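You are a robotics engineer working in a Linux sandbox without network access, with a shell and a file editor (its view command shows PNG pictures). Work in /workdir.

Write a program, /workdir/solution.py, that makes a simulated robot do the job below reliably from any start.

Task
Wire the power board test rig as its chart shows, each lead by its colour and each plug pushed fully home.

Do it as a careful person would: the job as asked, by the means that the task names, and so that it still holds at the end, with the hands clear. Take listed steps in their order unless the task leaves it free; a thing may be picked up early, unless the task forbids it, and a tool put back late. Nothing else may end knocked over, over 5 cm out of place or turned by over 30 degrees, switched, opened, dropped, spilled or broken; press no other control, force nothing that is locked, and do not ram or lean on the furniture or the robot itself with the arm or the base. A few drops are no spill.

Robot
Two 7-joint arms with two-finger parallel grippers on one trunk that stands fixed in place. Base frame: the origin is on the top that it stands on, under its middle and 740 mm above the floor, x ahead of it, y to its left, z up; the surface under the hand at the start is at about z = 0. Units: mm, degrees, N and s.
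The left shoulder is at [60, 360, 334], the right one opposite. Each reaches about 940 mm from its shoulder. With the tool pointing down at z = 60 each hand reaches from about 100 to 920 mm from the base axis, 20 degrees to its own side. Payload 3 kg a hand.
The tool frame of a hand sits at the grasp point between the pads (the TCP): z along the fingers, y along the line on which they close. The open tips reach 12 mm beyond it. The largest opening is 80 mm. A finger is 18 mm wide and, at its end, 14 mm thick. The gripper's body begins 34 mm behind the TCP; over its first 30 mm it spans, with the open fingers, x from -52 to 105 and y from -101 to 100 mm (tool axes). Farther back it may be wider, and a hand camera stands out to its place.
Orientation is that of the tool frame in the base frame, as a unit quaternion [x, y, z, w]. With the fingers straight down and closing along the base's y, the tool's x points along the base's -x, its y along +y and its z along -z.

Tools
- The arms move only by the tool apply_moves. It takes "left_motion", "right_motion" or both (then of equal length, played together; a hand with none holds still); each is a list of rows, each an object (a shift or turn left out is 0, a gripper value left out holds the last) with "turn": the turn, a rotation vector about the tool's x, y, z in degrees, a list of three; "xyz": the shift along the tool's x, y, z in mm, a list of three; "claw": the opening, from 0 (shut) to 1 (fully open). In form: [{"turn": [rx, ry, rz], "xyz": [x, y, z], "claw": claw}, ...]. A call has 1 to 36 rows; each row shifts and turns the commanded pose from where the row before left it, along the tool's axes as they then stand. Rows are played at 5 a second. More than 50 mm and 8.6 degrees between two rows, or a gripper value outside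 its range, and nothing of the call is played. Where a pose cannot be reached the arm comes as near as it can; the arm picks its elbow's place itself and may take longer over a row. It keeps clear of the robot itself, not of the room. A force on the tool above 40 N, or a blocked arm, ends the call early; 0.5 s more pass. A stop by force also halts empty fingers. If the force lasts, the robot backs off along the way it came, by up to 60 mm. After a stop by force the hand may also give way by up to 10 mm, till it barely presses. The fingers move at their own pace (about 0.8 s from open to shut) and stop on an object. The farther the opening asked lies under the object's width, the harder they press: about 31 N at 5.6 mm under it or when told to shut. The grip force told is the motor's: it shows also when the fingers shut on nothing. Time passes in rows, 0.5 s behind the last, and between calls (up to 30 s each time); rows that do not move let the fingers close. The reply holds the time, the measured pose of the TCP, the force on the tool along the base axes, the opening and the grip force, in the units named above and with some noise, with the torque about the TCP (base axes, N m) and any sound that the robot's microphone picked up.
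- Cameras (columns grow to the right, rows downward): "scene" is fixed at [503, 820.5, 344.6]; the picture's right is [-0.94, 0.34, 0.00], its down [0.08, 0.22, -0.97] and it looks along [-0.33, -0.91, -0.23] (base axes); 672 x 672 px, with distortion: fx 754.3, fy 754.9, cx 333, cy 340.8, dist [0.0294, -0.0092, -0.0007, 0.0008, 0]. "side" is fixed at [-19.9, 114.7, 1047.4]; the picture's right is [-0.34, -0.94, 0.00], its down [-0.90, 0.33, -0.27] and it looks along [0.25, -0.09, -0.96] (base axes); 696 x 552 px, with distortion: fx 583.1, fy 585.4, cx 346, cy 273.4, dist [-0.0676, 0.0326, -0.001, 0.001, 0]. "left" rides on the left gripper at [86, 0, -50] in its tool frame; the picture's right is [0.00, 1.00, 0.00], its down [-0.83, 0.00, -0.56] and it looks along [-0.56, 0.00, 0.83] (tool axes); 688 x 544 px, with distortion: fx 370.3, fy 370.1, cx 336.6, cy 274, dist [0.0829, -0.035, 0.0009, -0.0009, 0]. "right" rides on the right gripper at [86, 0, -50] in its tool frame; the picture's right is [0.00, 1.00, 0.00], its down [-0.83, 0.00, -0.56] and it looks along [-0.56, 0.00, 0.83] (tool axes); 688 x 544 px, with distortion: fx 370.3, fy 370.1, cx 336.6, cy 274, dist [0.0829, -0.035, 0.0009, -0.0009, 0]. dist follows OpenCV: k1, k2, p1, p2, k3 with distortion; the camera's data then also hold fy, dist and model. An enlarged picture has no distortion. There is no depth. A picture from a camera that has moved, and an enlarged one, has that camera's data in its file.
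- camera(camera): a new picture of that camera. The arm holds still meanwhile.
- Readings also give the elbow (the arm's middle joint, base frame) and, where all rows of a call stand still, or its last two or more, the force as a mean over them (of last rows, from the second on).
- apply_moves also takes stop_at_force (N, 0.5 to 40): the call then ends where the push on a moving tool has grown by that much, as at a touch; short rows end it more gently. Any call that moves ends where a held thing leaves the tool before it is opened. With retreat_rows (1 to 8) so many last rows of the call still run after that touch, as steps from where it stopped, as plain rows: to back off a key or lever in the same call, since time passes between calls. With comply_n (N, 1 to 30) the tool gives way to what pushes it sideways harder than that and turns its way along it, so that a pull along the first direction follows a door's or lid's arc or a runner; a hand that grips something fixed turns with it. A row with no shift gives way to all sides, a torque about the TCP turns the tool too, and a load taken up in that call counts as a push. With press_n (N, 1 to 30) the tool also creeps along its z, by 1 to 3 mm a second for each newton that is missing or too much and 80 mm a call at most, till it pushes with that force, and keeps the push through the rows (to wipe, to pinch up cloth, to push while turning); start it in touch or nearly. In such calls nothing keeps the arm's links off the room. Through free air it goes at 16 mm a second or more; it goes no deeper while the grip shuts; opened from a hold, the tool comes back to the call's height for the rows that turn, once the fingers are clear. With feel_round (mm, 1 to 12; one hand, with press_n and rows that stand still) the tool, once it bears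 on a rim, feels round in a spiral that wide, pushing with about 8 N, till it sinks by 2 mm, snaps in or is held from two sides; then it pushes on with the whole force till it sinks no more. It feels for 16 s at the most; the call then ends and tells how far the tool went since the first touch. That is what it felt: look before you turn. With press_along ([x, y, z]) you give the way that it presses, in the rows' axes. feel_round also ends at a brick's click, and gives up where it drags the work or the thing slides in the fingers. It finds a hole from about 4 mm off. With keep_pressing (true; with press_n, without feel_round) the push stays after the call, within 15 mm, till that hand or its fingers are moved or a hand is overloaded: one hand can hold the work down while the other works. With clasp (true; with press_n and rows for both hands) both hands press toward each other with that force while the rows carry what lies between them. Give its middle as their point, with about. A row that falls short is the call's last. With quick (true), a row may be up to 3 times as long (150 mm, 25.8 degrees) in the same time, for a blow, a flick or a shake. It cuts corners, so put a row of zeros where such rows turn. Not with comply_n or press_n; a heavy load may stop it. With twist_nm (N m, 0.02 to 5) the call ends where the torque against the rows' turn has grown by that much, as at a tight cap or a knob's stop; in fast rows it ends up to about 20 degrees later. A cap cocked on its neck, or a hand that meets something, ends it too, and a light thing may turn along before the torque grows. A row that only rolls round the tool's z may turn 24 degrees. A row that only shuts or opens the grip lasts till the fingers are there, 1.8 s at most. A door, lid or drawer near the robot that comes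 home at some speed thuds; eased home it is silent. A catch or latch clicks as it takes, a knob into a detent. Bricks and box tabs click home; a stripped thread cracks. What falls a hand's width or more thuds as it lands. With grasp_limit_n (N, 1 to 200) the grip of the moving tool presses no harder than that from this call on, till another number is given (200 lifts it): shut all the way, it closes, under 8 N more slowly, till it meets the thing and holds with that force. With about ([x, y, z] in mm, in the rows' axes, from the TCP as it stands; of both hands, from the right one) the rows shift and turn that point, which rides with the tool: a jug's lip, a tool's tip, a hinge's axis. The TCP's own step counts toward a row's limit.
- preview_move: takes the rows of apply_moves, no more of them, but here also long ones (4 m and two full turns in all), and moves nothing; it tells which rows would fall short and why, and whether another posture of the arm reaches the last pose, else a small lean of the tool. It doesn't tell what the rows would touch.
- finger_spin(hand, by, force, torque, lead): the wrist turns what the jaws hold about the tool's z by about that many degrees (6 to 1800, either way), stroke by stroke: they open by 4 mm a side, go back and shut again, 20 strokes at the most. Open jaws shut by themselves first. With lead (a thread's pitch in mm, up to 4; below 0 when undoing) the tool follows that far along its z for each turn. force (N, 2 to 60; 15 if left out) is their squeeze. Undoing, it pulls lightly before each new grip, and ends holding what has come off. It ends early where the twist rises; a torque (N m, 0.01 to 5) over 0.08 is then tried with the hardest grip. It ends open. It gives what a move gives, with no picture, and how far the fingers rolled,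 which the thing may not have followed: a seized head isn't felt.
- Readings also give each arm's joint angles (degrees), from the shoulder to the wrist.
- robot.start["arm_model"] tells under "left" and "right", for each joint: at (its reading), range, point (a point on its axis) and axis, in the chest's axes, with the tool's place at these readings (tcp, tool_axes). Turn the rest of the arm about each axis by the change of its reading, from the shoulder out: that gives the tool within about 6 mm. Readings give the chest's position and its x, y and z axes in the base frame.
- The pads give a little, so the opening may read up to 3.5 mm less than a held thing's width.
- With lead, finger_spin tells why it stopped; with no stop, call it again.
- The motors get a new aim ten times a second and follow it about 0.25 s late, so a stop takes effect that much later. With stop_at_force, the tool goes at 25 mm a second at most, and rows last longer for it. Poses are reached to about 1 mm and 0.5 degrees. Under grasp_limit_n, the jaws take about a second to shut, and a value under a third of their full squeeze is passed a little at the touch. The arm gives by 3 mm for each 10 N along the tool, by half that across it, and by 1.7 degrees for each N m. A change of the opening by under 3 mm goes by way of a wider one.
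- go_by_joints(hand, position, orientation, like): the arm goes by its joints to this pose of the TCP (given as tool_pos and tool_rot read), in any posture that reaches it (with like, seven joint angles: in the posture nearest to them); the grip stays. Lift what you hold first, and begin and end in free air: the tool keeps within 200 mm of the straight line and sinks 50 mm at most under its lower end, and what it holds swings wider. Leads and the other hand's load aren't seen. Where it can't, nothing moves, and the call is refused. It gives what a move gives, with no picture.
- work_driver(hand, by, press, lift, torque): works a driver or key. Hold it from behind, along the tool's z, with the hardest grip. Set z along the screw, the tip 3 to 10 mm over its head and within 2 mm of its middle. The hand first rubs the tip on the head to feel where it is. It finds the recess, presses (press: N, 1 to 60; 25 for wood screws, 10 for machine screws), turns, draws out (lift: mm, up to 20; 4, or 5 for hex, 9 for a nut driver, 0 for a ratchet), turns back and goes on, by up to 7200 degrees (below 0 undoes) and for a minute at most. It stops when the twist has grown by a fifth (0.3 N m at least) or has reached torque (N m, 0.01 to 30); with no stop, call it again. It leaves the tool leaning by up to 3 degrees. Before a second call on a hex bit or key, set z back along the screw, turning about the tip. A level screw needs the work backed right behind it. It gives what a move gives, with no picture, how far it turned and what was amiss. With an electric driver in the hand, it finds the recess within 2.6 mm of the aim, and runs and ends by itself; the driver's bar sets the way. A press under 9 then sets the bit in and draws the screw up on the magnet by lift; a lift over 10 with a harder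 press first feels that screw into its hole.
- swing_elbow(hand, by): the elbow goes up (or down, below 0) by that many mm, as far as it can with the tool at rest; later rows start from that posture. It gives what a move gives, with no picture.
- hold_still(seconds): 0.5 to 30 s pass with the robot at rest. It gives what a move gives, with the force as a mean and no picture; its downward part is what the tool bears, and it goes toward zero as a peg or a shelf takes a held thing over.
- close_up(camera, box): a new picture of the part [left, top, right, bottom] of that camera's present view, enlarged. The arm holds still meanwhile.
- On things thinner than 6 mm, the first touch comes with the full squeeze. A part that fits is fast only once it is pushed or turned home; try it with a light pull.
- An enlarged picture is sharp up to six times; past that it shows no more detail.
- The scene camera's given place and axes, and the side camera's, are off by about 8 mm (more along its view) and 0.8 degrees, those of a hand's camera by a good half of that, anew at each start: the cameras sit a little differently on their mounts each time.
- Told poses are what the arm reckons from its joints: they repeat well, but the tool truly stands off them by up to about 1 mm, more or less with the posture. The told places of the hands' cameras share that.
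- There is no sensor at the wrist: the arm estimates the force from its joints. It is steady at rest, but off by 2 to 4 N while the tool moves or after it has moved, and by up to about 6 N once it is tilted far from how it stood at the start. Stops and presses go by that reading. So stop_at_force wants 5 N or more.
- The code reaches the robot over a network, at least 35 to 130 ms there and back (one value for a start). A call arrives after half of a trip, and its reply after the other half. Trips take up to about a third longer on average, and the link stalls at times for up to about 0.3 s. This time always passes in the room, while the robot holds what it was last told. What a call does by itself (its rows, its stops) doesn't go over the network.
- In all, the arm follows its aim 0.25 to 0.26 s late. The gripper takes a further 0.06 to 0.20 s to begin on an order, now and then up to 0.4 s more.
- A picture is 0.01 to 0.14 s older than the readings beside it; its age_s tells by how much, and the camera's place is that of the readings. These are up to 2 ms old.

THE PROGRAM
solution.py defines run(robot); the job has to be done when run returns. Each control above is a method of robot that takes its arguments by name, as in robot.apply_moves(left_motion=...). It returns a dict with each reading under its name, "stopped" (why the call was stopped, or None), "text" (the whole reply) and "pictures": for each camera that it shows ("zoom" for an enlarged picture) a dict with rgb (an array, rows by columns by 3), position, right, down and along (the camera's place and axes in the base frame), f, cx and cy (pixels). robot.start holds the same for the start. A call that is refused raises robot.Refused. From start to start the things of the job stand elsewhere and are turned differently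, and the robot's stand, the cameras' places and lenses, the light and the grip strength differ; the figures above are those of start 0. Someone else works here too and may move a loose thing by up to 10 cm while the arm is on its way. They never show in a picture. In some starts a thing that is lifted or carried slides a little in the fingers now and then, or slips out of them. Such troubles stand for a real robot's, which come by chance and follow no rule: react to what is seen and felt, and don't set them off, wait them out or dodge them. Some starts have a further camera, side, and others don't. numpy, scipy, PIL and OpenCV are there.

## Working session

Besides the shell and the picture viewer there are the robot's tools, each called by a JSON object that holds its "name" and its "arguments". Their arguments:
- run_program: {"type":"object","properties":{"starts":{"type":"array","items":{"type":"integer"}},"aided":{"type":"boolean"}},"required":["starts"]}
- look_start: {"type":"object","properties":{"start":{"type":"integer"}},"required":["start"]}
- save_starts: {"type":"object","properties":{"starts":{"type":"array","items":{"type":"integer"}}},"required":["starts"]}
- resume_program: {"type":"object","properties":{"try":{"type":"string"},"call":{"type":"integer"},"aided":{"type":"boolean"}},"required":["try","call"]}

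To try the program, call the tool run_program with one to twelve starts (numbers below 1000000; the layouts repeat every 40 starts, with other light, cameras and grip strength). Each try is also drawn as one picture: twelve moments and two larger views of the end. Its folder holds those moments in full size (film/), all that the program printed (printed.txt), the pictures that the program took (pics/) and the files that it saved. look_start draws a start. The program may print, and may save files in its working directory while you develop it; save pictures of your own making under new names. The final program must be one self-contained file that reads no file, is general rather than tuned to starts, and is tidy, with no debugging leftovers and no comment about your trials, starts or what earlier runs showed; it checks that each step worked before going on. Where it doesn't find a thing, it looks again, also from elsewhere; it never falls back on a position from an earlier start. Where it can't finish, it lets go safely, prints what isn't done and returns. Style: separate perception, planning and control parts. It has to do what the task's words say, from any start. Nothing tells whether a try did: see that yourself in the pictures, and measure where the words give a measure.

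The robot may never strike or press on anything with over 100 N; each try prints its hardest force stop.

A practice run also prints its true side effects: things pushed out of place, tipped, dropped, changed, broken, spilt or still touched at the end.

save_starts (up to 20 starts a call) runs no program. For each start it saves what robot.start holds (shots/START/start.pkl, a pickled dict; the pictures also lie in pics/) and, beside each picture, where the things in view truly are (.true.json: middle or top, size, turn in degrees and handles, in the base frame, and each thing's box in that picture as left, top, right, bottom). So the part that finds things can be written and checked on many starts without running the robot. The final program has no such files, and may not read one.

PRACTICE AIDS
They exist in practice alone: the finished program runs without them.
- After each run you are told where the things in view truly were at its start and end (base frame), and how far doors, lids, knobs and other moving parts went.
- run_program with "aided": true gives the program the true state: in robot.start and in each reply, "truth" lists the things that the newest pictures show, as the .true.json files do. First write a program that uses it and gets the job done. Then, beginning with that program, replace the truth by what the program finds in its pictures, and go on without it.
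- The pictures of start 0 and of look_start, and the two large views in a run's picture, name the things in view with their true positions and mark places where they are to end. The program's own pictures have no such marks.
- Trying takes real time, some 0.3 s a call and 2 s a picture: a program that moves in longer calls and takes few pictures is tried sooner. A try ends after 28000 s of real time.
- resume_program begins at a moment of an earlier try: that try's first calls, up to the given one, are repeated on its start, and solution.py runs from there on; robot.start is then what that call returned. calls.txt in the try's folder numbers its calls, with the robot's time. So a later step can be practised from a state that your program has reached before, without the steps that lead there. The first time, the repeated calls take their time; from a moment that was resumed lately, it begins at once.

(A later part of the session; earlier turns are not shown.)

```bash
cd /workdir && cat src/m_control.py src/n_skills.py
```

```text
# ======================================================================================
# Control
# ======================================================================================

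class Setback(Exception):
    """A step did not work out; the job takes stock and tries again."""


def attempt(step, *arguments):
    """Gives what a step gives, or None after a setback."""
    try:
        return step(*arguments)
    except Setback as setback:
        print(f"Setback: {setback}.")
        return None


class Link:
    """The robot's controls, with its latest readings."""

    def __init__(self, robot):
        self.robot = robot
        self.readings = dict(robot.start)
        self.heard_pop = False                  # the sound of a plug that leaves its socket

    def call(self, control, **arguments):
        try:
            reply = getattr(self.robot, control)(**arguments)
        except self.robot.Refused as refusal:
            raise Setback(f"{control} was refused: {refusal}") from refusal
        self.readings.update(reply)
        self.heard_pop |= "pop" in str(reply.get("heard"))
        return reply


class Hand:
    """One arm with its gripper and its camera."""

    def __init__(self, link, room, name):
        self.link, self.room, self.name = link, room, name
        self.arm = room.arms[name]
        self.mount = np.zeros(6)                # how its camera is off
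        self.sockets = None                     # the sockets' places, as this arm reckons them
        room.resting[name] = self.reading("joint angles")

    def reading(self, what):
        return np.array(self.link.readings[f"{self.name}_{what}"], float)

    @property
    def position(self):
        return self.reading("tool_pos")

    @property
    def axes(self):
        return Rotation.from_quat(self.reading("tool_rot")).as_matrix()

    @property
    def key(self):
        axes = self.axes
        heading = bearing(axes[:, 1]) + 90
        return key_at(self.position, heading, np.degrees(np.arctan2(-axes[:, 2] @ compass(heading), -axes[2, 2])))

    @property
    def opening(self):
        return float(self.reading("opening"))

    def call(self, control, **arguments):
        reply = self.link.call(control, **arguments)
        self.room.resting[self.name] = self.reading("joint angles")
        return reply

    def play(self, rows, **options):
        """Plays rows till one is stopped; gives the last reply."""
        for first in range(0, len(rows), 36):
            reply = self.call("apply_moves", **{f"{self.name}_motion": rows[first:first + 36]}, **options)
            if reply["stopped"]:
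                break
        return reply

    def key_near(self, other):
        """The hand's key, with its heading written as near to that of another key as can be."""
        key = self.key
        key[3] = other[3] + wrapped(key[3] - other[3])
        return key

    def rows_along(self, route, length):
        position, axes = self.position, self.axes
        rows = []
        for key in trace([self.key_near(route[0]), *route], length):
            turned = Rotation.from_matrix(axes.T @ attitude(key)).as_rotvec(degrees=True)
            rows.append({"xyz": (axes.T @ (key[:3] - position)).tolist(), "turn": turned.tolist()})
            position, axes = key[:3], attitude(key)
        return rows

    def follow(self, *route, length=30.0, **options):
        """Takes the tool through the keys of a route, and makes sure that it got to the end."""
        reply = self.play(self.rows_along(route, length), **options)
        if reply["stopped"]:
            raise Setback(f"the {self.name} hand was {reply['stopped']}")
        if np.linalg.norm(self.position - route[-1][:3]) > 8:
            raise Setback(f"the {self.name} hand fell short of its aim")

    def has_room(self, *route):
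        """Whether there is room for a route that was worked out from a closer look."""
        route = [self.key_near(route[0]), *route]
        return rehearse(self.room, self.arm, self.room.resting[self.name], route, 10.0)[0][0] > PASSABLE

    def try_to_follow(self, *route, length, force):
        """Goes along a route till the hand meets that force; tells whether it got to the end."""
        return not self.play(self.rows_along(route, length), stop_at_force=force)["stopped"]

    def nudge(self, change, force):
        """Changes the hand's key as far as there is room; tells whether it did so without meeting that force."""
        steps = roomy_steps(self.room, self.arm, self.key, np.array(change, float))
        return len(steps) < 2 or self.try_to_follow(steps[-1], length=12, force=force)

    def travel(self, goal):
        """Takes the empty hand to a posture through free air."""
        way = find_way(self.room, self.arm, goal, 0.8) or find_way(self.room, self.arm, goal, 0.5)
        if way is None:
            raise Setback(f"the {self.name} arm finds no way")
        for stop in way:
            start = self.room.resting[self.name]
            count = int(np.ceil(np.abs(stop - start).max() / 70))
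            for q in np.linspace(start, stop, count + 1)[1:]:
                at, tool = self.arm.frames(q)[:2]
                reply = self.call("go_by_joints", hand=self.name, position=at[0].tolist(), like=q.tolist(),
                                  orientation=Rotation.from_matrix(tool[0]).as_quat().tolist())
                if reply["stopped"]:
                    raise Setback(f"the {self.name} hand was {reply['stopped']}")

    def travel_to(self, key):
        postures, _ = safe_postures(self.room, self.arm, key)
        if not len(postures):
            raise Setback(f"the {self.name} arm has no safe posture at {key.round()}")
        self.travel(postures[0])

    def open_to(self, width):
        self.play([{"claw": width / 80}])

    def grip(self, force):
        self.play([{"claw": 0.0}, {}], grasp_limit_n=force)

    def look(self):
        self.call("hold_still", seconds=0.5)    # the arm settles, and a picture is a little older than its pose
        return View(self.link.call("camera", camera=self.name)["pictures"][self.name], self.mount)

    def look_enlarged(self, pixel):
        box = np.round([*(pixel - (60, 48)), *(pixel + (60, 48))]).astype(int).tolist()
        return View(self.link.call("close_up", camera=self.name, box=box)["pictures"]["zoom"], self.mount)


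# ---- Taking hold and letting go ------------------------------------------------------

NARROW = 17.0                                   # the opening with which the fingers go down among the leads
FULL_GRIP, PIVOT_GRIP = 200.0, 10.0             # N
TUG, SNAG = 9.0, 18.0                           # N: a cable drawn taut; more than it takes to brush one aside
CLEAR_Z = 340.0                                 # a cable that hangs on the hand is taut by this height

# Changes of the hand's key that shed a cable. All cables end in the row of sockets, ahead of the robot.
SINK, EASE = (0, 0, -200, 0, 0), (0, 0, -30, 0, 0)
DUCK, GO_BACK = [SINK, (-85, 0, 0, 0, 0), SINK, (-45, 0, 0, 0, 0)], [EASE, (70, 0, 0, 0, 0)]
WAYS_OUT = [DUCK, GO_BACK, GO_BACK, [EASE, (0, 0, 0, 70, 0)], [EASE, (0, 0, 0, -140, 0)], [EASE, (0, 0, 0, 70, -35)],
            [EASE, (0, 0, 0, 0, 70)], [EASE, (0, 70, 0, 0, -35)], [EASE, (0, -140, 0, 0, 0)], DUCK, GO_BACK, GO_BACK]


def look_closely(hand, plan, place):
    """Goes through the plan's two lookouts; gives what they show round a place, the nearer sight first."""
    grid = level_grid(place[0] + np.array([-70, 70]), place[1] + np.array([-70, 70]), place[2], MAP_STEP)
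    hand.open_to(NARROW)
    hand.travel(plan.posture)
    first = hand.look()
    hand.follow(plan.approach[1])
    hand.follow(plan.approach[2], length=15, stop_at_force=SNAG)
    return [Sight(view, grid, hand.room.solid_distance) for view in (hand.look(), first)]


def roomy_grasp(hand, grasps, shifts=()):
    """The first of some grasps that the hand has room for, and for the shifts that are to follow."""
    for grasp in grasps:
        if hand.has_room(shifted(grasp, 60 * UP), grasp, *(shifted(grasp, shift) for shift in shifts)):
            return grasp
    raise Setback(f"the {hand.name} hand has too little room there")


def come_down(hand, key, force):
    """Lowers the fingers to a key; gives how far above it they met something."""
    hand.follow(shifted(key, 60 * UP), shifted(key, 18 * UP), length=8, stop_at_force=14)
    hand.try_to_follow(key, length=3, force=force)
    return hand.position[2] - key[2]


def holds(hand, widths=BARREL_WIDTHS):
    return widths[0] < hand.opening < widths[1]


def make_sure_of_hold(hand, widths=BARREL_WIDTHS):
    if not holds(hand, widths):
        raise Setback(f"the fingers stand {hand.opening:.1f} mm apart, which is not what they should hold")


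def take_hold(hand, grasp, widths):
    """Goes down to a grasp and shuts the fingers on something whose width lies in a range."""
    if come_down(hand, grasp, 14) > 5:
        raise Setback("the fingers came down on something")
    hand.grip(FULL_GRIP)
    make_sure_of_hold(hand, widths)


def withdraw(hand):
    """Lets go, and rises clear of the cables. Where one lies across the hand, it tries one way out after another."""
    def rise(force):
        return hand.nudge((0, 0, max(0.0, CLEAR_Z - hand.position[2]), 0, 0), force)

    hand.open_to(NARROW + 3)
    for way_out in WAYS_OUT:
        if rise(TUG):
            return
        for change in way_out:
            hand.nudge(change, TUG)
    if not rise(TUG) and not rise(35):
        raise Setback(f"the {hand.name} hand is caught")


# ---- Moving a plug on the table ------------------------------------------------------

def find_hold(hand, errand):
    sights = look_closely(hand, errand.plan, errand.hold.middle)
    hold, clearness = fit_rod(sights, errand.colour, errand.hold)
    if clearness < 0.35:
        raise Setback(f"the {errand.colour} lead is not where it was seen")
    return hold


def drag(hand, errand):
    hold, plan = find_hold(hand, errand), errand.plan
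    shift = (plan.onward[-1] - plan.grasp)[:3] * (1, 1, 0)
    headings = plan.grasp[3] + (hold.heading - errand.hold.heading) * np.array([1, 0])
    grasp = roomy_grasp(hand, [rod_grasp(hold, heading, plan.grasp[4]) for heading in headings], drag_shifts(shift))
    if abs(np.sin(np.radians(grasp[3] - hold.heading))) > 0.2:
        hand.open_to(26 + 2 * hold.radius)
    take_hold(hand, grasp, BARREL_WIDTHS if hold.radius == PLUG_RADIUS else CABLE_WIDTHS)
    hand.follow(*stroke_keys("drag", hand.key, shift), length=10, stop_at_force=12)


def rake(hand, errand):
    shift = (errand.plan.onward[-1] - errand.plan.grasp)[:3]
    grasp = roomy_grasp(hand, [rake_key(hand.room, find_hold(hand, errand), errand.plan.grasp[4])], [shift])
    hand.open_to(6)
    if come_down(hand, grasp, 6) > 13:
        raise Setback("the fingers came down on something")
    lower = (grasp[2] - hand.position[2]).clip(-2, 0) * UP
    hand.follow(shifted(hand.key, shift + lower), length=5, stop_at_force=SNAG)
    hand.follow(shifted(hand.key, 25 * UP))


# ---- Plugging in ---------------------------------------------------------------------

def pick_up(hand, errand):
    """Takes the errand's plug off the table; gives it as it is held."""
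    sights = look_closely(hand, errand.plan, errand.plug.front)
    near = [plug for plug in spot_plugs(sights[:1], errand.colour)
            if np.linalg.norm(plug.front - errand.plug.front) < 22 and plug.direction @ errand.plug.direction > 0.8]
    plug, quality = fit_plug(sights, errand.colour, (near + [errand.plug])[0])
    if quality < 0.45:
        raise Setback(f"the {errand.colour} plug is not where it was seen")
    lean, rise = errand.plan.grasp[4], np.degrees(np.arcsin(plug.direction[2]))
    grasps = [plug_grasp(plug, lean) for lean in (lean + max(rise, 0), lean, *GRASP_LEANS)]
    take_hold(hand, roomy_grasp(hand, grasps, [LIFT]), BARREL_WIDTHS)
    held = plug.in_frame(hand.position, hand.axes)
    return Plug(held.front * (1, 0, 1), unit(held.direction * (1, 0, 1)))


def carry(hand, held, socket, tether, passed):
    """Takes the held plug from the table to the wall before a socket, and notes the keys that it has passed."""
    lifted, onward = shifted(hand.key, LIFT), plugging_keys(held, socket)
    hand.follow(lifted, length=10, stop_at_force=SNAG)
    passed.append(lifted)
    way = best_carry(hand.room, hand.arm, hand.room.resting[hand.name][None], lifted, onward, tether, 750, PASSABLE)
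    if not way:
        raise Setback("there is no way to the socket from here")
    for key in way[1][1:]:
        make_sure_of_hold(hand)
        hand.follow(key, length=10, stop_at_force=SNAG)
        passed.append(key)
    hand.follow(passed[-1] + onward[1] - onward[0], length=10, stop_at_force=SNAG)
    make_sure_of_hold(hand)


def touch_wall(hand, held, wall):
    """Moves the pin up to the wall; gives the plug as that shows it to be held."""
    hinge, reach = hinge_of(held)
    direction = hand.axes @ held.direction

    def slid():
        return (wall[0] - (hand.position + hand.axes @ hinge)[0]) / direction[0] - reach - 1.5

    for _ in range(4):
        if slid() < -12:
            break
        if not hand.try_to_follow(shifted(hand.key, (slid() + 13) * X_AXIS), length=1.5, force=5) and slid() < 8:
            return Plug(held.front + slid() * held.direction, held.direction)
    raise Setback("the pin did not meet the instrument's front")


def stand_upright(hand, held, wall):
    """Rolls the held plug upright against the wall; gives it as then held."""
    held = touch_wall(hand, held, wall)
    keys, upright = pivot_keys(held, wall, hand.key[3], 12)
    hand.grip(PIVOT_GRIP)
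    hand.follow(*keys, length=2.5, stop_at_force=SNAG)
    hand.grip(FULL_GRIP)
    make_sure_of_hold(hand)
    return upright


def feel_into_hole(hand):
    """Feels for the hole under the held plug and pushes it in; tells whether it was heard to snap home."""
    reply = hand.play([{}] * 3, press_n=20, feel_round=6, press_along=(hand.axes.T @ -UP).tolist())
    return "snap" in str(reply.get("heard"))


def find_hole(hand, held, socket):
    """Takes the upright plug from the wall to the socket, and leaves it in the hole."""
    start = hand.key
    seated = seated_key(held, socket, start[3])
    poised = shifted(seated, (PIN_LENGTH + 3) * UP)
    if not hand.try_to_follow(*socket_route(start, seated), poised, length=6, force=13):
        hand.follow(*detour_route(start, seated), poised, length=6, stop_at_force=SNAG)
    make_sure_of_hold(hand)
    if not feel_into_hole(hand) and not -11 < hand.position[2] - seated[2] < PIN_LENGTH - 5:
        raise Setback("the pin did not find the hole")


def push_home(hand, socket):
    """Takes a new, square hold of a plug that stands in its socket, and pushes it down."""
    grasp = standing_grasp(socket, hand.key[3])
    hand.open_to(NARROW)
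    hand.try_to_follow(grasp, length=4, force=SNAG)
    hand.grip(FULL_GRIP)
    make_sure_of_hold(hand, (BARREL_WIDTHS[0], NARROW))
    hand.try_to_follow(shifted(grasp, -16 * UP), length=1.5, force=24)
    hand.open_to(NARROW + 3)
    hand.nudge((20, 0, 0, 0, 0), TUG)           # behind the plug, so that its cable is not lifted by a pad


def put_back(hand, passed):
    """Takes a held plug back through the keys that it came by, and sets it down."""
    if hand.position[0] > hand.room.front_x - 45:
        raised = shifted(hand.key, max(0.0, 105 - hand.position[2]) * UP - 4 * X_AXIS)
        hand.try_to_follow(raised, length=10, force=SNAG)
    for key in passed[:0:-1]:
        if not hand.try_to_follow(key, length=15, force=SNAG):
            break
    hand.try_to_follow(shifted(hand.key, (passed[0][2] + 4 - hand.position[2]) * UP), length=4, force=6)


def plug_in(hand, errand):
    """Leaves the errand's plug standing in its socket, and tells so."""
    socket = hand.sockets[errand.socket]
    held = pick_up(hand, errand)
    passed = [hand.key]
    try:
        carry(hand, held, socket, errand.tether, passed)
        held = stand_upright(hand, held, socket - WALL_TO_SOCKET * X_AXIS)
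        find_hole(hand, held, socket)
    except Setback:
        if holds(hand, (CABLE_WIDTHS[0], NARROW)):
            put_back(hand, passed)
        raise
    attempt(push_home, hand, socket)
    return True


def revisit(hand, posture, approach):
    """Brings the open fingers round a plug that stands in a socket, from the front."""
    hand.open_to(NARROW + 3)
    hand.travel(posture)
    hand.follow(*approach[1:], length=8, stop_at_force=SNAG)


def sweep_socket(hand, gap, way):
    """Draws out a plug that stands proud by gap, sweeps one way with its pin what lay under it, and puts it back."""
    hand.grip(FULL_GRIP)
    make_sure_of_hold(hand)
    drawn = shifted(hand.key, (PIN_LENGTH - gap + 1.5) * UP)
    hand.follow(drawn, length=4)
    for shifts in ([25 * UP, 25 * UP - 15 * way, -15 * way], [15 * way], [0 * way]):
        hand.try_to_follow(*shifted(drawn, np.array(shifts)), length=4, force=TUG)
    feel_into_hole(hand)


def push_again(hand, socket, gap, pushes):
    """Pushes home a plug that stands proud by gap. Where earlier pushes have not helped, a cable must lie under it."""
    approach = revisit_keys(socket)
    arrivals = arrivals_for(hand.room, hand.arm, approach)[0]
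    if not len(arrivals):
        raise Setback(f"the {hand.name} hand cannot get at that socket")
    revisit(hand, arrivals[0], approach)
    if pushes % 2 and gap > CABLE_RADIUS - 0.5:
        sweep_socket(hand, gap, compass(180.0 + 60 * (pushes - 1)))
    push_home(hand, socket)


def venture(hand, route):
    """Tries a route, and comes back the same way if the hand is caught; tells whether it got to the end."""
    passed = [hand.key_near(route[0])]
    for key in route:
        if not hand.try_to_follow(key, length=10, force=SNAG):
            hand.try_to_follow(*passed[::-1], length=10, force=SNAG)
            return False
        passed.append(key)
    return True


def lay_down(hand, down, trailing):
    """Lays a plug that is held upright flat on the table, and slips the fingers out from under its cable.

    The cable trails to one side (a sign of y). It is apt to hang on a finger, which shutting the raised fingers shows.
    """
    hand.try_to_follow(shifted(down, 12 * UP), length=8, force=SNAG)
    hand.try_to_follow(shifted(down, -7 * UP), length=1.5, force=5)
    hand.grip(PIVOT_GRIP)
    hand.try_to_follow(*toppling_keys(hand.key), length=2.5, force=SNAG)
    flat = hand.key
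    for sideways in trailing * np.array([50, -50, 70, -70, 0]):
        hand.open_to(70)
        for change in ((0, sideways, 5, 0, 0), SLIP_OUT, (0, 0, 130, 0, 0)):
            hand.nudge(change, TUG)
        hand.grip(PIVOT_GRIP)
        if hand.opening < 1.5:
            return
        hand.try_to_follow(shifted(flat, 8 * UP), length=8, force=TUG)


def unplug(hand, errand):
    """Pulls out a plug and lays it down on the table; where no way is free, puts it back in its socket."""
    plan, (pulled, down) = errand.plan, errand.plan.onward
    revisit(hand, plan.posture, plan.approach)
    hand.grip(FULL_GRIP)
    make_sure_of_hold(hand, (BARREL_WIDTHS[0], NARROW))
    hand.follow(pulled, length=4)
    if not any(hand.has_room(*route) and venture(hand, route) for route in exit_routes(pulled, down)):
        hand.follow(pulled, shifted(plan.grasp, (PIN_LENGTH + 3) * UP), length=6, stop_at_force=SNAG)
        feel_into_hole(hand)
        raise Setback("the plug cannot be brought out from among the cables")
    lay_down(hand, down, np.sign(pulled[1] - down[1]))
```

```bash
cd /workdir && cat src/j_shifts.py src/p_job.py
```

```text
# ---- Bringing a plug out into the open -----------------------------------------------
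# A plug that lies too near an instrument, a plugged socket or the robot is first moved: the hand
# drags it by its cable, or rakes it away from the instruments with shut fingers.

@dataclass
class Stroke:
    """A way to move a plug, with a choice of level shifts for the hand and the merit of each."""
    kind: str                                   # "drag" or "rake"
    hold: Rod
    grasp: np.ndarray
    shifts: np.ndarray
    merits: np.ndarray


def drag_shifts(shift):
    return [20 * UP, shift + 20 * UP, shift + 6 * UP]


def stroke_keys(kind, grasp, shift):
    return [shifted(grasp, step) for step in (drag_shifts(shift) if kind == "drag" else [shift])]


def towed(plug, leash, path):
    """Where a plug comes to lie when a point of its cable, leash mm away, is led along a path."""
    place, direction = plug.point(BARREL_LENGTH / 2), plug.direction
    for point in path:
        offset = (place - point) * (1, 1, 0)
        pulled = np.maximum(np.linalg.norm(offset, axis=-1, keepdims=True) - leash, 0)
        place, direction = place - pulled * unit(offset), unit(direction + pulled / 15 * unit(offset))
    return Plug(place + BARREL_LENGTH / 2 * direction, direction)


def left_behind(plug, length, start, socket):
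    """Where a lead's other plug comes to lie when the first goes from start to a socket. The stiff cable pushes too."""
    plug = towed(plug, length - 75, [*np.linspace(start, socket - 75 * X_AXIS, 8), socket - 40 * X_AXIS])
    slack = length - 103 - np.linalg.norm((plug.point(BARREL_LENGTH / 2) - socket)[:2])
    return Plug(plug.point(-min(slack, 28 + 0.3 * slack)), plug.direction)


def cramp(arm, points):
    """How cramped an arm is at points near its own base: 0 is not at all, from 1 on it cannot work there."""
    return np.clip((310 - np.linalg.norm((points - arm.points[0])[..., :2], axis=-1)) / 45, 0, 1.5)


def finishing_trouble(room, plug, tether):
    """How hard it will be to take a lead's second plug to its socket: 0 is not at all, from 1 on it can't be done.

    The hand has to turn as the cable unwinds, or else the other way with the plug held high.
    Each arm can turn far one way, and only a little the other way.
    """
    if tether.goal is None:
        return 0.0
    side, towards = np.sign((tether.anchor - tether.goal)[1]), bearing(tether.anchor - plug.front)
    turn = 180 - side * (towards - wrapped(towards - bearing(-plug.direction)))
    troubles = []
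    for name, arm in room.arms.items():
        unwinding, winding = (220, 40) if HANDS[name] == side else (40, 220)
        excess = np.minimum(np.maximum(turn - unwinding, 0), 20 + np.maximum(360 - turn - winding, 0))
        troubles.append(cramp(arm, plug.point(GRASP_BACK)) + cramp(arm, tether.goal - 70 * X_AXIS) + excess / 50)
    return np.min(troubles, 0)


def comfort(room, plug, tether):
    """How surely plugs that lie about so can be plugged in: 1 at best, 0 or less where they can't."""
    errors = np.array([(0, 0, 0, 0, 0), (8, 15, 0, 15, 0), (8, -15, 0, -15, 0),
                       (-12, 15, 0, -15, 0), (-12, -15, 0, 15, 0)])
    roomy = np.clip(room.tool_safety(plug_grasp(plug, 0.0)[..., None, :] + errors) / 0.8, 0, 1).mean(-1)
    remote = 1.5 * np.maximum(160 - plug.front[..., 0], 0) + np.maximum(np.abs(plug.front[..., 1]) - 280, 0)
    return roomy - remote / 200 - 0.5 * finishing_trouble(room, plug, tether)


def outlook(room, survey, colour, plug, tether):
    """How well it would be for plugs to lie so."""
    hindrance = survey.hindrance(colour, plug.point(GRASP_BACK), bearing(plug.direction))
    return comfort(room, plug, tether) - 0.3 * hindrance.clip(max=1) + (150 - np.abs(plug.front[..., 1])) / 2500


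def rod_grasp(rod, heading, lean):
    return grasp_key(rod.middle, heading, lean, min(rod.middle[2], 10.0))


def moved_by(plug, hold, shifts):
    """Where a plug comes to lie when a hold of its lead is moved by each of some shifts."""
    leash = np.linalg.norm(hold.middle - plug.point(BARREL_LENGTH / 2))
    if leash < 45:
        return Plug(plug.front + shifts, np.broadcast_to(plug.direction, shifts.shape))
    return towed(plug, leash, [hold.middle + share * shifts for share in np.linspace(0, 1, 7)])


def harm_to_mate(room, tether, hold, shifts):
    """How much worse the lead's other plug will lie after each of some shifts of a hold, which tow it or push it."""
    if tether.mate is None:
        return 0.0
    moved = moved_by(tether.mate, hold, shifts)
    slack = np.linalg.norm(tether.mate.front - hold.middle) - np.linalg.norm(moved.front - hold.middle - shifts, axis=1)
    moved = Plug(moved.point(-0.8 * slack), moved.direction)
    return np.maximum(comfort(room, tether.mate, tether) - comfort(room, moved, tether), 0)


def drags(room, survey, colour, plug, holds, tether):
    """The ways to drag a plug by one of some holds."""
    shifts = (np.array([30, 55, 80, 110, 145])[:, None, None] * compass(np.arange(0, 360, 20))).reshape(-1, 3)
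    side, skew, lean = (values.ravel() for values in np.meshgrid((0, 180), (0, -35, 35), (0.0, 15, -15, -30, -45)))
    for hold in holds:
        ends, moved = hold.middle + shifts, moved_by(plug, hold, shifts)
        way = np.linalg.norm(hold.middle - plug.point(BARREL_LENGTH / 2)) + np.linalg.norm(shifts, axis=1)
        merits = (outlook(room, survey, colour, moved, tether) - survey.hindrance(colour, hold.middle, hold.heading)
                  - 0.4 * harm_to_mate(room, tether, hold, shifts) - way / 700)
        allowed = ((ends[:, 0] < room.front_x - 35) & (ends[:, 1] < max(hold.middle[1], room.left_y))
                   & tether.allows(np.broadcast_arrays(plug.front, moved.front)))
        best = np.argsort(-merits)
        best = best[allowed[best]][:12]
        grasps = rod_grasp(hold, hold.heading + side + skew, lean)
        safety = np.where((skew == 0) | (hold.middle[0] < room.front_x - 60), room.tool_safety(grasps), 0)
        awkward = 0.3 * np.maximum(0.8 - safety, 0) + np.abs(lean) / 300 + np.abs(skew) / 200
        for k in np.flatnonzero(safety > SAFE) if len(best) else []:
            yield Stroke("drag", hold, grasps[k], shifts[best], merits[best] - awkward[k])


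def rake_key(room, rod, lean):
    """The key at which shut fingers come down between a rod and the instruments, or on it if the gap is too small."""
    behind = rod.middle[0] + rod.radius + 12 + 15 * abs(compass(rod.heading)[0])
    return grasp_key(np.array([min(behind, room.front_x - 11.5), rod.middle[1], 1.2]), 180.0, lean, 0.0)


def rakes(room, survey, colour, plug, holds, tether):
    """The ways to rake a plug out by one of the holds that lie along the instruments. What they meet is swept along.

    The cable slides round the fingers, so that is only for a plug that lies hard by the instruments.
    """
    shifts = -np.arange(15.0, 125, 10)[:, None] * X_AXIS
    at_stake = 0.4 + 0.5 * max(comfort(room, plug, tether), 0)
    for hold in holds:
        by_cable = hold.radius < PLUG_RADIUS
        gap = room.front_x - min(plug.front[0], hold.middle[0])
        if abs(compass(hold.heading)[0]) > 0.8 or gap > (55 if by_cable else 120):
            continue
        moved = moved_by(plug if by_cable else Plug(plug.front, np.sign(plug.direction[1]) * Y_AXIS), hold, shifts)
        swept = np.maximum.accumulate(survey.hindrance(colour, hold.middle + shifts, np.full(len(shifts), 90)))
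        merits = comfort(room, moved, tether) - at_stake * swept.clip(max=1) + shifts[:, 0] / 400 - 0.25 * by_cable
        for lean in (0.0, 10.0, 20.0):
            grasp = rake_key(room, hold, lean)
            slack = (hold.middle[0] + hold.radius + 9 - grasp[0]) * X_AXIS
            if room.tool_safety(grasp) > SAFE:
                yield Stroke("rake", hold, grasp, shifts + slack,
                             merits - 0.3 * survey.hindrance(colour, grasp[:3], 180.0) - lean / 300)


def plan_stroke(room, stroke, arms):
    """The best plan for a stroke, or None."""
    approach, plans = approach_keys(room, stroke.grasp), []
    for arm in arms:
        arrivals, safety, ends = arrivals_for(room, arm, approach)
        if len(arrivals):
            start, shift = np.indices((min(len(arrivals), 4), len(stroke.shifts))).reshape(2, -1)
            onward = stroke_keys(stroke.kind, stroke.grasp, stroke.shifts[shift])
            safety = np.minimum(safety[start], rehearse(room, arm, ends[start], [stroke.grasp, *onward, hover(onward[-1])])[0])
            merits = np.where(safety > SAFE, stroke.merits[shift] + 0.3 * (safety - 0.8), -np.inf)
            best = np.argmax(merits)
            if safety[best] > SAFE:
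                onward = stroke_keys(stroke.kind, stroke.grasp, stroke.shifts[shift[best]])
                plans.append(Plan(arm.name, arrivals[start[best]], approach, onward, merits[best]))
    return max(plans, key=lambda plan: plan.merit, default=None)


# ======================================================================================
# The job
# ======================================================================================

MOST_ROUNDS = 60
RIG_VIEWS = [(135, -20, 380), (180, -40, 410), (225, -20, 380), (180, -15, 450),        # heading, lean, distance
             (150, -30, 450), (210, -30, 450), (180, -28, 330), (165, -8, 400), (195, -8, 400)]
TABLE_VIEWS = [(150, 180, -35), (-180, 180, -35)]                                       # y, heading, lean
FURTHER_VIEWS = [(0, 180, -48), (280, 200, -30), (-300, 160, -30), (100, 100, -20), (-100, 260, -20)]
SOCKET_VIEWS = [(0, 10), (70, 3), (-70, 3), (0, -4)]                                    # change of y, lean


class Job:
    def __init__(self, robot):
        self.link = Link(robot)
        self.room = Room({name: Arm(name, robot.start) for name in HANDS})
        self.hands = {name: Hand(self.link, self.room, name) for name in HANDS}
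        self.progress = None

    # ---- Looking ----

    @staticmethod
    def park(hand):
        key = key_at([490, 330 * HANDS[hand.name], 540], 180, 0)
        if np.linalg.norm(hand.position - key[:3]) > 5:
            hand.travel_to(key)

    def make_room_for(self, hand):
        self.park(self.hands[other_hand(hand.name)])

    @staticmethod
    def look_from(hand, key):
        hand.travel_to(key)
        return hand.look()

    def find_rig(self, hand):
        """The middle of the row of sockets."""
        for y, lean in ((0, -15), (80, -25), (-80, -25), (0, -35)):
            view = attempt(self.look_from, hand, viewpoint(np.array([330, y, PANEL_Z]), 180, lean, 450))
            rings = find_rings(view) if view else []
            if len(rings) >= SOCKET_COUNT - 2:
                self.room.place_rig(rings)
                return rings.mean(0)
        raise Setback("the row of sockets is not to be seen")

    def measure_rig(self, hand, middle):
        """Finds the sockets, and how the hand's camera is off, from as many views as it takes."""
        views = []
        for slant in RIG_VIEWS:
            views += filter(None, [attempt(self.look_from, hand, viewpoint(middle, *slant))])
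            found = len(views) >= 4 and calibrate(views)
            if found:
                hand.mount, hand.sockets = found
                return
        raise Setback("the sockets cannot be measured")

    def read_wiring(self, hand):
        for offset in ((50, 0, 338), (20, 0, 310), (70, 60, 370), (70, -60, 370)):
            view = attempt(self.look_from, hand, key_at(hand.sockets.mean(0) + offset, 180, 0))
            wiring = view and read_chart(view, hand.sockets)
            if wiring:
                return wiring
        raise Setback("the chart cannot be read")

    def get_ready(self):
        left, right = self.hands["left"], self.hands["right"]
        for hand in (left, right):
            hand.open_to(NARROW + 3)
            raised = shifted(hand.key, max(0, 400 - hand.position[2]) * UP)
            hand.follow(raised, key_at([470, raised[1], 480], *raised[3:]), length=48)
        self.park(right)
        middle = self.find_rig(left)
        self.measure_rig(left, middle)
        self.park(left)
        self.measure_rig(right, middle)
        self.progress = Progress((left.sockets + right.sockets) / 2, self.read_wiring(right))
        self.room.place_rig(self.progress.sockets)

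    def look_over_table(self, hand, viewings):
        grid = level_grid((-70, self.room.front_x - 2), (-470, 450), PLUG_RADIUS, MAP_STEP)
        views = [attempt(self.look_from, hand, viewpoint(np.array([self.room.front_x - 90, y, 0]), heading, lean, 380))
                 for y, heading, lean in sorted(viewings, key=lambda viewing: viewing[0] * HANDS[hand.name])]
        self.park(hand)
        return [Sight(view, grid, self.room.solid_distance) for view in views if view]

    def choose(self):
        """Surveys the table, from more places if need be; gives the next errand."""
        hand = min(self.hands.values(), key=lambda hand: hand.position[2])
        self.make_room_for(hand)
        sights, errand = [], None
        for viewings in (TABLE_VIEWS, FURTHER_VIEWS):
            sights += self.look_over_table(hand, viewings)
            errand = sights and Chooser(self.room, self.progress, Survey(sights)).next_errand()
            if errand and errand.merit > FAIR_MERIT:
                break
        if not errand:
            raise Setback("no loose plug can be got at")
        return errand

    def hand_for(self, k):
        """The hand that gets at a socket more freely, which is that of the far side."""
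        return self.hands["right" if self.progress.sockets[k][1] > 0 else "left"]

    def inspect(self, k):
        """Notes how proud the plug in a socket stands, or that there is none."""
        hand, findings = self.hand_for(k), []
        socket = hand.sockets[k]
        self.make_room_for(hand)
        for aside, lean in SOCKET_VIEWS:
            target = np.array([socket[0], socket[1].clip(-150, 150) + aside, socket[2]])
            view = attempt(self.look_from, hand, viewpoint(target, 180, lean, 350))
            if view:
                findings.append(plug_gap(hand.look_enlarged(view.project(socket)), socket))
                if findings[-1][1] > 0.85:
                    break
        if not findings:
            raise Setback("the socket cannot be looked at")
        gap = max(findings, key=lambda finding: finding[1])[0]
        if gap is None:
            self.set_seated(k, False)
        else:
            self.progress.gaps[k] = gap

    # ---- Doing ----

    def set_seated(self, k, seated):
        self.progress.set_seated(k, seated)
        self.room.plugged = self.progress.sockets[list(self.progress.seated)]

    def use(self, hand, skill, *arguments):
        """Lets a hand do something among the leads, and takes it clear of them whatever came of that."""
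        self.make_room_for(hand)
        outcome = attempt(skill, hand, *arguments)
        attempt(withdraw, hand)
        return outcome

    def carry_out(self, errand):
        skill = {"plug": plug_in, "unplug": unplug, "rake": rake, "drag": drag}[errand.kind]
        self.progress.note(errand)
        if self.use(self.hands[errand.plan.hand], skill, errand):
            self.set_seated(errand.socket, True)

    def push(self, k):
        hand, pushes = self.hand_for(k), self.progress.pushes[k]
        self.progress.pushes[k] += 1
        self.use(hand, push_again, hand.sockets[k], self.progress.gaps.pop(k), pushes)

    def check_plugs(self):
        """Looks at the plugs that are in doubt, and pushes those that stand proud, till none does.

        All are in doubt once one was heard to come out; and at the end, since work on one may have tugged another.
        """
        while True:
            if self.link.heard_pop or len(self.progress.seated) == SOCKET_COUNT:
                self.progress.gaps.clear()
            self.link.heard_pop = False
            for k in self.progress.in_doubt():
                attempt(self.inspect, k)
            if not self.progress.to_push():
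                return
            for k in self.progress.to_push():
                attempt(self.push, k)

    def next_round(self):
        """Does the next errand and checks on the plugs; tells whether there was an errand to do."""
        errand = len(self.progress.seated) < SOCKET_COUNT and attempt(self.choose)
        if errand:
            attempt(self.carry_out, errand)
        if not errand or errand.is_rescue:
            self.progress.gaps.clear()
            for k in self.progress.used:
                self.set_seated(k, True)
        self.check_plugs()
        return bool(errand)

    def work(self):
        idle_rounds = 0
        for _ in range(MOST_ROUNDS):
            idle_rounds = 0 if self.next_round() else idle_rounds + 1
            if len(self.progress.gaps) == SOCKET_COUNT or idle_rounds == 3:
                return

    def finish(self):
        for hand in sorted(self.hands.values(), key=lambda hand: hand.position[2]):
            attempt(self.park, hand)
        print(self.progress.report() if self.progress else "Not done: no lead is plugged in.")


def run(robot):
    job = Job(robot)
    for _ in range(2):
        attempt(job.get_ready)
        if job.progress:
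            job.work()
            break
    job.finish()
```

```bash
cd /workdir && cat src/a_base.py src/g_arm.py src/h_routes.py
```

```text
"""Wires the power board test rig as its chart shows.

Lengths are in mm and angles in degrees; places are in the robot's base frame.
Parts: geometry, perception, planning, control, and the job itself.
"""
from collections import Counter
from dataclasses import dataclass, replace
from functools import reduce
from itertools import groupby, product

import cv2
import numpy as np
from scipy import ndimage
from scipy.optimize import least_squares, minimize
from scipy.spatial.transform import Rotation

# ======================================================================================
# Geometry
# ======================================================================================

X_AXIS, Y_AXIS, UP = np.eye(3)
HANDS = {"left": 1.0, "right": -1.0}            # the side (sign of y) of each arm

# The hand camera in the tool frame; its axes are the columns right, down, along.
CAMERA_AT = np.array([86.0, 0.0, -50.0])
CAMERA_AXES = np.array([[0.0, -0.8265, -0.563], [1.0, 0.0, 0.0], [0.0, -0.563, 0.8265]])

# Sizes of the work.
SOCKET_COUNT = 10
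PANEL_Z = 42.3                                  # height of the instruments' socket panels
WALL_TO_SOCKET = 19.5                           # from an instrument's front to its sockets
RING_RADIUS = 8.5                               # the coloured ring round a socket
PLUG_RADIUS, BARREL_LENGTH = 5.5, 30.0          # a plug's coloured barrel
PIN_RADIUS, PIN_LENGTH = 2.0, 16.0
CABLE_RADIUS = 2.2
ARCH_TOP = 190.0                                # how high the cable of a plugged lead may stand
BARREL_WIDTHS, CABLE_WIDTHS = (8.5, 12.8), (0.7, 8.0)       # what the opening reads on them


def other_hand(name):
    return "left" if name == "right" else "right"


def unit(v):
    v = np.asarray(v, float)
    return v / np.maximum(np.linalg.norm(v, axis=-1, keepdims=True), 1e-12)


def axes_from(z, x):
    """A frame with the given z axis and with its x axis as near to x as can be."""
    z = unit(z)
    x = unit(x - z * np.dot(x, z))
    return np.column_stack([x, np.cross(z, x), z])


def compass(degrees):
    angle = np.radians(degrees)
    return np.stack([np.cos(angle), np.sin(angle), 0 * angle], -1)


def bearing(vector):
    return np.degrees(np.arctan2(vector[..., 1], vector[..., 0]))


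def wrapped(degrees):
    return (degrees + 180) % 360 - 180


# ======================================================================================
# Planning
# ======================================================================================

# ---- The arms and the room -----------------------------------------------------------

# Spheres (x, y, z, radius) in the tool frame that cover the wrist, the hand and its camera.
WRIST_SPHERES = [(0, 0, -242, 52), (0, 0, -197, 50), (0, 0, -160, 46), (0, 0, -125, 46), (0, 62, -122, 30)]
HAND_SPHERES = ([(0, y, -78, 30) for y in (-75, -38, 0, 38, 75)]
                + [(x, y, -43, 9) for x in (-12, 12) for y in np.linspace(-93, 93, 11)]
                + [(-47, y, z, 6) for y in (-11, 11) for z in (-50, -76)]
                + [(89, 0, -66, 19), (58, 0, -80, 10)])
FINGER_SPHERES = [(x, side * y, z, 3) for x in (-6, 6) for side in (-1, 1) for y, z in ((19, 2), (29, -27))]
HAND_CORNERS = np.array([(0, -100, -50), (0, 100, -50), (-52, 0, -60), (105, 0, -66)], float)
TOOL_SPHERES = np.array(WRIST_SPHERES + HAND_SPHERES + FINGER_SPHERES, float)
SHOULDER, UPPER_ARM, FOREARM, WRIST = slice(0, 2), slice(0, 5), slice(7, 11), slice(13, 20)     # of Arm.spheres
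HAND = slice(-len(HAND_SPHERES + FINGER_SPHERES), None)
BASE_BERTH = 27.0                               # the robot keeps each arm this much farther from the other's base


class Arm:
    """Kinematics of one arm. Postures q come in arrays with one row of joint angles each."""

    def __init__(self, name, start):
        model, chest, chest_axes = start["arm_model"][name], start["chest position"], np.array(start["chest axes"])
        self.name = name
        self.limits = np.array(model["range"], float)
        self.reference = np.array(model["at"], float)
        self.points = np.array(model["point"]) @ chest_axes + chest
        self.axes = unit(np.array(model["axis"]) @ chest_axes)
        self.tcp = np.array(model["tcp"]) @ chest_axes + chest
        self.tool = Rotation.from_matrix((np.array(model["tool_axes"]) @ chest_axes).T).as_matrix()
        self.skew = np.array([np.cross(np.eye(3), axis) for axis in self.axes])

    def frames(self, q):
        """The tool's place and axes, and each joint's point and axis."""
        angle = np.radians(np.atleast_2d(q) - self.reference)[..., None, None]
        joints = np.eye(3) + np.sin(angle) * self.skew + (1 - np.cos(angle)) * (self.skew @ self.skew)
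        turned = np.broadcast_to(np.eye(3), (len(angle), 3, 3))
        shift = np.zeros((len(angle), 3))
        points, axes = [], []
        for j in range(7):
            points.append(turned @ self.points[j] + shift)
            axes.append(turned @ self.axes[j])
            turned = turned @ joints[:, j]
            shift = points[-1] - turned @ self.points[j]
        return turned @ self.tcp + shift, turned @ self.tool, np.stack(points, 1), np.stack(axes, 1)

    def solve(self, q, position, axes=None, steps=4):
        """Moves the joints as little as possible to a tool pose, as the robot's own control does.

        Without axes only the place is held. Also returns what is left of the error, in mm.
        """
        lever = 300.0
        q = np.array(np.atleast_2d(q), float)
        for _ in range(steps):
            at, tool, points, joint_axes = self.frames(q)
            error = (position - at) / lever
            jacobian = np.cross(joint_axes, at[:, None] - points) / lever
            if axes is not None:
                twist = Rotation.from_matrix(axes @ tool.transpose(0, 2, 1)).as_rotvec()
                error = np.concatenate([error, twist], 1)
                jacobian = np.concatenate([jacobian, joint_axes], 2)
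            normal = jacobian.transpose(0, 2, 1) @ jacobian + 1e-4 * np.eye(error.shape[1])
            change = (jacobian @ np.linalg.solve(normal, error[..., None]))[..., 0]
            change *= np.minimum(1, 0.5 / np.maximum(np.abs(change).max(1, keepdims=True), 1e-9))
            q = np.clip(q + np.degrees(change), *self.limits.T)
        return q, np.linalg.norm(error, axis=1) * lever

    def postures(self, position, axes, tries=120):
        """A spread of the ordinary postures that reach a tool pose: none with the shoulder turned over."""
        seeds = np.random.default_rng(0).uniform((-90, -30, -90, 100, -150, -10, -190), (90, 60, 90, 165, 150, 110, 100),
                                                 (tries, 7))
        q, error = self.solve(seeds, position, axes, steps=22)
        q = q[(error < 0.5) & np.all(np.abs(q[:, :3]) < (125, 75, 125), 1)]
        return q[np.unique(np.round(q / 14), axis=0, return_index=True)[1]]

    def joint_margin(self, q):
        return np.minimum(q - self.limits[:, 0], self.limits[:, 1] - q).min(-1)

    def base_distance(self, points):
        foot = self.points[0] * (1, 1, 0)
        return reduce(np.minimum, [segment_distance(points, foot, self.points[0]) - 66,
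                                   segment_distance(points, foot - 95 * X_AXIS + 50 * UP, foot) - 74,
                                   box_distance(points, foot - (160, 97, 50), foot + (40, 97, 30))])

    def spheres(self, q):
        at, tool, points, axes = self.frames(q)
        shoulder, elbow, wrist = points[:, 1], points[:, 3], points[:, 5]
        forearm = axes[:, 4] * np.sign(np.sum(axes[:, 4] * (wrist - elbow), 1))[:, None]
        links = [(shoulder + k * axes[:, 1], 62) for k in (-60, 60)]
        links += [(shoulder + k * (points[:, 2] - shoulder), 62) for k in (0.35, 0.6, 0.85)]
        links += [(elbow + k * axes[:, 3], 58) for k in (-50, 50)]
        links += [(wrist - k * forearm, 60) for k in (370, 300, 230)]
        links += [(wrist - k * forearm + side * axes[:, 5], 38) for k, side in ((170, 60), (115, 78), (65, 85))]
        links += [(wrist + 65 * axes[:, 5], 55), (wrist, 55)]
        centres = np.concatenate([np.stack([centre for centre, _ in links], 1),
                                  at[:, None] + TOOL_SPHERES[:, :3] @ tool.transpose(0, 2, 1)], 1)
        return centres, np.concatenate([[radius for _, radius in links], TOOL_SPHERES[:, 3]])


def box_distance(points, low, high):
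    x, y, z = (np.maximum(low[k] - points[..., k], points[..., k] - high[k]) for k in range(3))
    outside = np.sqrt(np.maximum(x, 0) ** 2 + np.maximum(y, 0) ** 2 + np.maximum(z, 0) ** 2)
    return outside + np.minimum(np.maximum(np.maximum(x, y), z), 0)


def segment_distance(points, start, end):
    offset, span = points - np.asarray(start, float), np.subtract(end, start, dtype=float)
    along = np.clip(offset @ span / (span @ span), 0, 1)
    return np.sqrt((offset - along[..., None] * span) ** 2 @ np.ones(3))


def trunk_distance(points):
    """The distance to the robot's trunk, with its bracket and its camera post."""
    return reduce(np.minimum, [segment_distance(points, (0, 0, -50), (0, 0, 20)) - 62,
                               box_distance(points, (-106, -28, 60), (88, 28, 117)),
                               segment_distance(points, (-9, 0, 107), (-200, 0, 1020)) - 25])


def sphere_gaps(centres, radii, other_centres, other_radii):
    """For each sphere, the gap to the nearest of the others."""
    square = (np.sum(centres ** 2, -1)[..., None] + np.sum(other_centres ** 2, -1)[..., None, :]
              - 2 * centres @ np.swapaxes(other_centres, -1, -2))
    return (np.sqrt(np.maximum(square, 0)) - other_radii).min(-1) - radii


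class Room:
    """What the arms must keep clear of. The rig's parts are placed from its sockets."""

    def __init__(self, arms):
        self.arms = arms
        self.resting = {}                       # each arm's posture while the other one works
        self.plugged = []                       # the sockets that hold a plug
        self.row_x, self.left_y, self.right_y = 300.0, 400.0, -230.0    # a wide berth till the rig is seen

    def place_rig(self, sockets):
        self.row_x, self.left_y, self.right_y = sockets[:, 0].mean(), sockets[:, 1].max() + 33, sockets[:, 1].min() - 31

    @property
    def front_x(self):
        return self.row_x - 19

    def case_distance(self, points):
        return box_distance(points, (self.front_x, self.right_y, -99), (self.row_x + 108, self.left_y, PANEL_Z))

    def furniture_distance(self, points, in_transit):
        x, z = points[..., 0] - self.row_x, points[..., 2]
        displays = np.maximum(
            box_distance(points, (self.row_x + 55, self.right_y, 0), (self.row_x + 108, self.left_y, 100)),
            (55 - x) * 0.84 + (z - PANEL_Z) * 0.54)
        chart = np.maximum((122 - x) * 0.955 + z * 0.296, z - 275)
        gaps = [z, self.case_distance(points), displays, chart, 320 - x, points[..., 1] - (self.right_y - 290)]
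        for socket in self.plugged:
            gaps.append(segment_distance(points, socket, socket + 34 * UP) - PLUG_RADIUS)
        if in_transit:
            gaps.append(z - ARCH_TOP)
        return reduce(np.minimum, gaps)

    def robot_distance(self, points, berth=0.0):
        bases = [arm.base_distance(points) - berth for arm in self.arms.values()]
        return reduce(np.minimum, bases, trunk_distance(points))

    def solid_distance(self, points):
        """The distance to the fixed things that can hide a part of the table."""
        return np.minimum(self.case_distance(points), self.robot_distance(points))

    def robot_gaps(self, arm, centres, radii):
        """Each sphere's gap to the trunk, to both arms' bases, to the other arm and to its own arm."""
        other = self.arms[other_hand(arm.name)]
        other_centres, other_radii = other.spheres(self.resting[other.name])
        gaps = reduce(np.minimum, [trunk_distance(centres) - radii, other.base_distance(centres) - radii - BASE_BERTH,
                                   sphere_gaps(centres, radii, other_centres[0], other_radii) - 10])
        gaps[:, FOREARM.start:] = np.minimum(gaps, arm.base_distance(centres) - radii)[:, FOREARM.start:]
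        for part, own in ((slice(WRIST.start, None), UPPER_ARM), (HAND, slice(FOREARM.start, WRIST.start))):
            gaps[:, part] = np.minimum(gaps[:, part], sphere_gaps(centres[:, part], radii[part],
                                                                  centres[:, own], radii[own]))
        return gaps

    def furniture_safety(self, centres, radii, in_transit):
        wanted = np.full(len(radii), 30.0)
        wanted[HAND] = 20.0 if in_transit else 6.0
        return ((self.furniture_distance(centres, in_transit) - radii) / wanted).min(1)

    def safety(self, arm, q, in_transit=False):
        """1 where a posture has ample room in every respect, down to 0 at a touch or a joint's limit."""
        q = np.atleast_2d(q)
        centres, radii = arm.spheres(q)
        body = self.robot_gaps(arm, centres, radii).min(1)
        inside = -box_distance(centres[:, -1], (-100, -600, -100), (700, 600, 650))
        furniture = self.furniture_safety(centres[:, SHOULDER.stop:], radii[SHOULDER.stop:], in_transit)
        return np.min([furniture, (body - 6) / 24, inside / 30, arm.joint_margin(q) / 10, np.ones(len(q))], 0)

    def tool_safety(self, keys):
        """The same for the tool alone at an array of keys, whichever arm is to take them."""
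        flat = np.reshape(keys, (-1, 5))
        centres, radii = flat[:, None, :3] + TOOL_SPHERES[:, :3] @ attitude(flat).transpose(0, 2, 1), TOOL_SPHERES[:, 3]
        body = (self.robot_distance(centres, BASE_BERTH) - radii).min(1)
        return np.minimum(self.furniture_safety(centres, radii, False), (body - 6) / 24).reshape(np.shape(keys)[:-1])


# ---- Routes --------------------------------------------------------------------------
# A tool pose is written as a key: x, y, z, heading, lean. The heading is the compass direction
# of the hand's camera side. With a lean over 0 that side is low and the fingers point away from it.

SAFE, PASSABLE = 0.35, 0.1                      # the least safety of a route: as planned, and after a closer look
HOVER_Z = ARCH_TOP + 35


def key_at(position, heading, lean):
    x, y, z = np.moveaxis(np.asarray(position, float), -1, 0)
    return np.stack(np.broadcast_arrays(x, y, z, heading, lean), -1)


def shifted(key, shift):
    return key + np.concatenate([shift, np.zeros(np.shape(shift)[:-1] + (2,))], -1)


def hover(key):
    """The key straight above, clear of all cables. The hand comes and goes that way, so that it hooks none."""
    return shifted(key, np.multiply.outer(HOVER_Z - key[..., 2], UP))


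def attitude(key):
    key = np.asarray(key, float)
    return Rotation.from_euler("ZY", key[..., 3:], degrees=True).as_matrix() @ axes_from(-UP, X_AXIS)


def trace(route, length=30.0, angle=7.5):
    """Splits a route (keys along the first axis, possibly in batches) into short steps."""
    steps = []
    for start, end in zip(route[:-1], route[1:]):
        change = end - start
        count = max(np.linalg.norm(change[..., :3], axis=-1).max(initial=0) / length,
                    np.linalg.norm(change[..., 3:], axis=-1).max(initial=0) / angle)
        count = max(1, int(np.ceil(count)))
        steps += [start + change * k / count for k in range(1, count + 1)]
    return steps


def rehearse(room, arm, q, route, length=35.0):
    """Plays routes from the postures q, one of each per row. Gives the least safety met, and the last postures."""
    q = np.array(np.atleast_2d(q), float)
    route = [np.broadcast_to(key, (len(q), 5)) for key in route]
    least = np.ones(len(q))
    for key in trace(route, length, length / 4):
        alive = np.flatnonzero(least > 0)
        if not len(alive):
            break
        moved, error = arm.solve(q[alive], key[alive, :3], attitude(key[alive]), steps=3)
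        swing = np.abs(moved - q[alive]).max(1)
        least[alive] = np.min([least[alive], room.safety(arm, moved), (45 - swing) / 15, 2 - error], 0)
        q[alive] = moved
    return least, q


def roomy_steps(room, arm, start, change):
    """The steps of a change of key that an arm has room for from where it is, with its fingers clear of the ground."""
    def headroom(key):
        return key[2] - (25 if key[0] < room.front_x - 28 else PANEL_Z + 27)

    steps, q = [start], room.resting[arm.name]
    needed = min(SAFE, room.safety(arm, q)[0] - 0.05)
    for key in trace([start, start + change], 5.0, 4.0):
        safety, q = rehearse(room, arm, q, [steps[-1], key])
        if safety[0] < needed or headroom(key) < min(0, headroom(start) - 0.1):
            break
        steps.append(key)
    return steps[1:]


def safe_postures(room, arm, key, in_transit=True):
    """Postures at a key, with their safety; those that are like the arm's present one come first."""
    present = room.resting[arm.name]
    nearest, error = arm.solve(present, key[:3], attitude(key), steps=20)
    q = np.concatenate([nearest[error < 0.5], arm.postures(key[:3], attitude(key))])
    if not len(q):
        return q, np.zeros(0)
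    safety = room.safety(arm, q, in_transit)
    order = np.argsort(np.abs(q - present).sum(1) / 600 - safety)
    order = order[safety[order] > SAFE]
    return q[order], safety[order]


def find_way(room, arm, goal, wanted):
    """Postures through which the empty hand can go to the goal with the wanted safety, or None."""
    start = room.resting[arm.name]
    needed = min(wanted, room.safety(arm, goal, True)[0] - 0.1)
    lacks = {aloft: max(0.0, needed + 0.1 - room.safety(arm, start, aloft)[0]) for aloft in (True, False)}

    def clear(a, b):
        """A start that lacks room is put up with, but less and less as the arm leaves it."""
        q = np.linspace(a, b, 2 + int(np.abs(b - a).max() / 4))
        grace = np.clip(1.2 - np.abs(q - start).max(1) / 40, 0, 1)
        return all(np.all(room.safety(arm, q, aloft) >= needed - grace * lack)
                   for aloft, lack in lacks.items() if aloft or lacks[True] > 0)

    if clear(start, goal):
        return [goal]
    random = np.random.default_rng(0)
    trees = ([(start, None)], [(goal, None)])
    for attempt in range(1500):
        grown, other = trees[attempt % 2], trees[1 - attempt % 2]
        aim = start + (goal - start) * random.random(7) + random.normal(0, 15 + attempt / 25, 7)
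        parent = min(grown, key=lambda node: np.sum((node[0] - aim) ** 2))
        aim = parent[0] + (aim - parent[0]) * min(1, 60 / np.abs(aim - parent[0]).max())
        if not clear(parent[0], aim):
            continue
        grown.append((aim, parent))
        mate = min(other, key=lambda node: np.sum((node[0] - aim) ** 2))
        if clear(aim, mate[0]):
            way = branch(grown[-1])[::-1] + branch(mate)
            return shortened(way if attempt % 2 == 0 else way[::-1], clear)[1:]
    return None


def branch(node):
    return [node[0]] + (branch(node[1]) if node[1] else [])


def shortened(way, clear):
    for far in range(len(way) - 1, 0, -1):
        if far == 1 or clear(way[0], way[far]):
            return [way[0]] + shortened(way[far:], clear)
    return way


def viewpoint(target, heading, lean, distance):
    """The key from which the hand's camera looks at a target."""
    axes = attitude(key_at(target, heading, lean))
    return key_at(target - axes @ (CAMERA_AT + distance * CAMERA_AXES[:, 2]), heading, lean)
```

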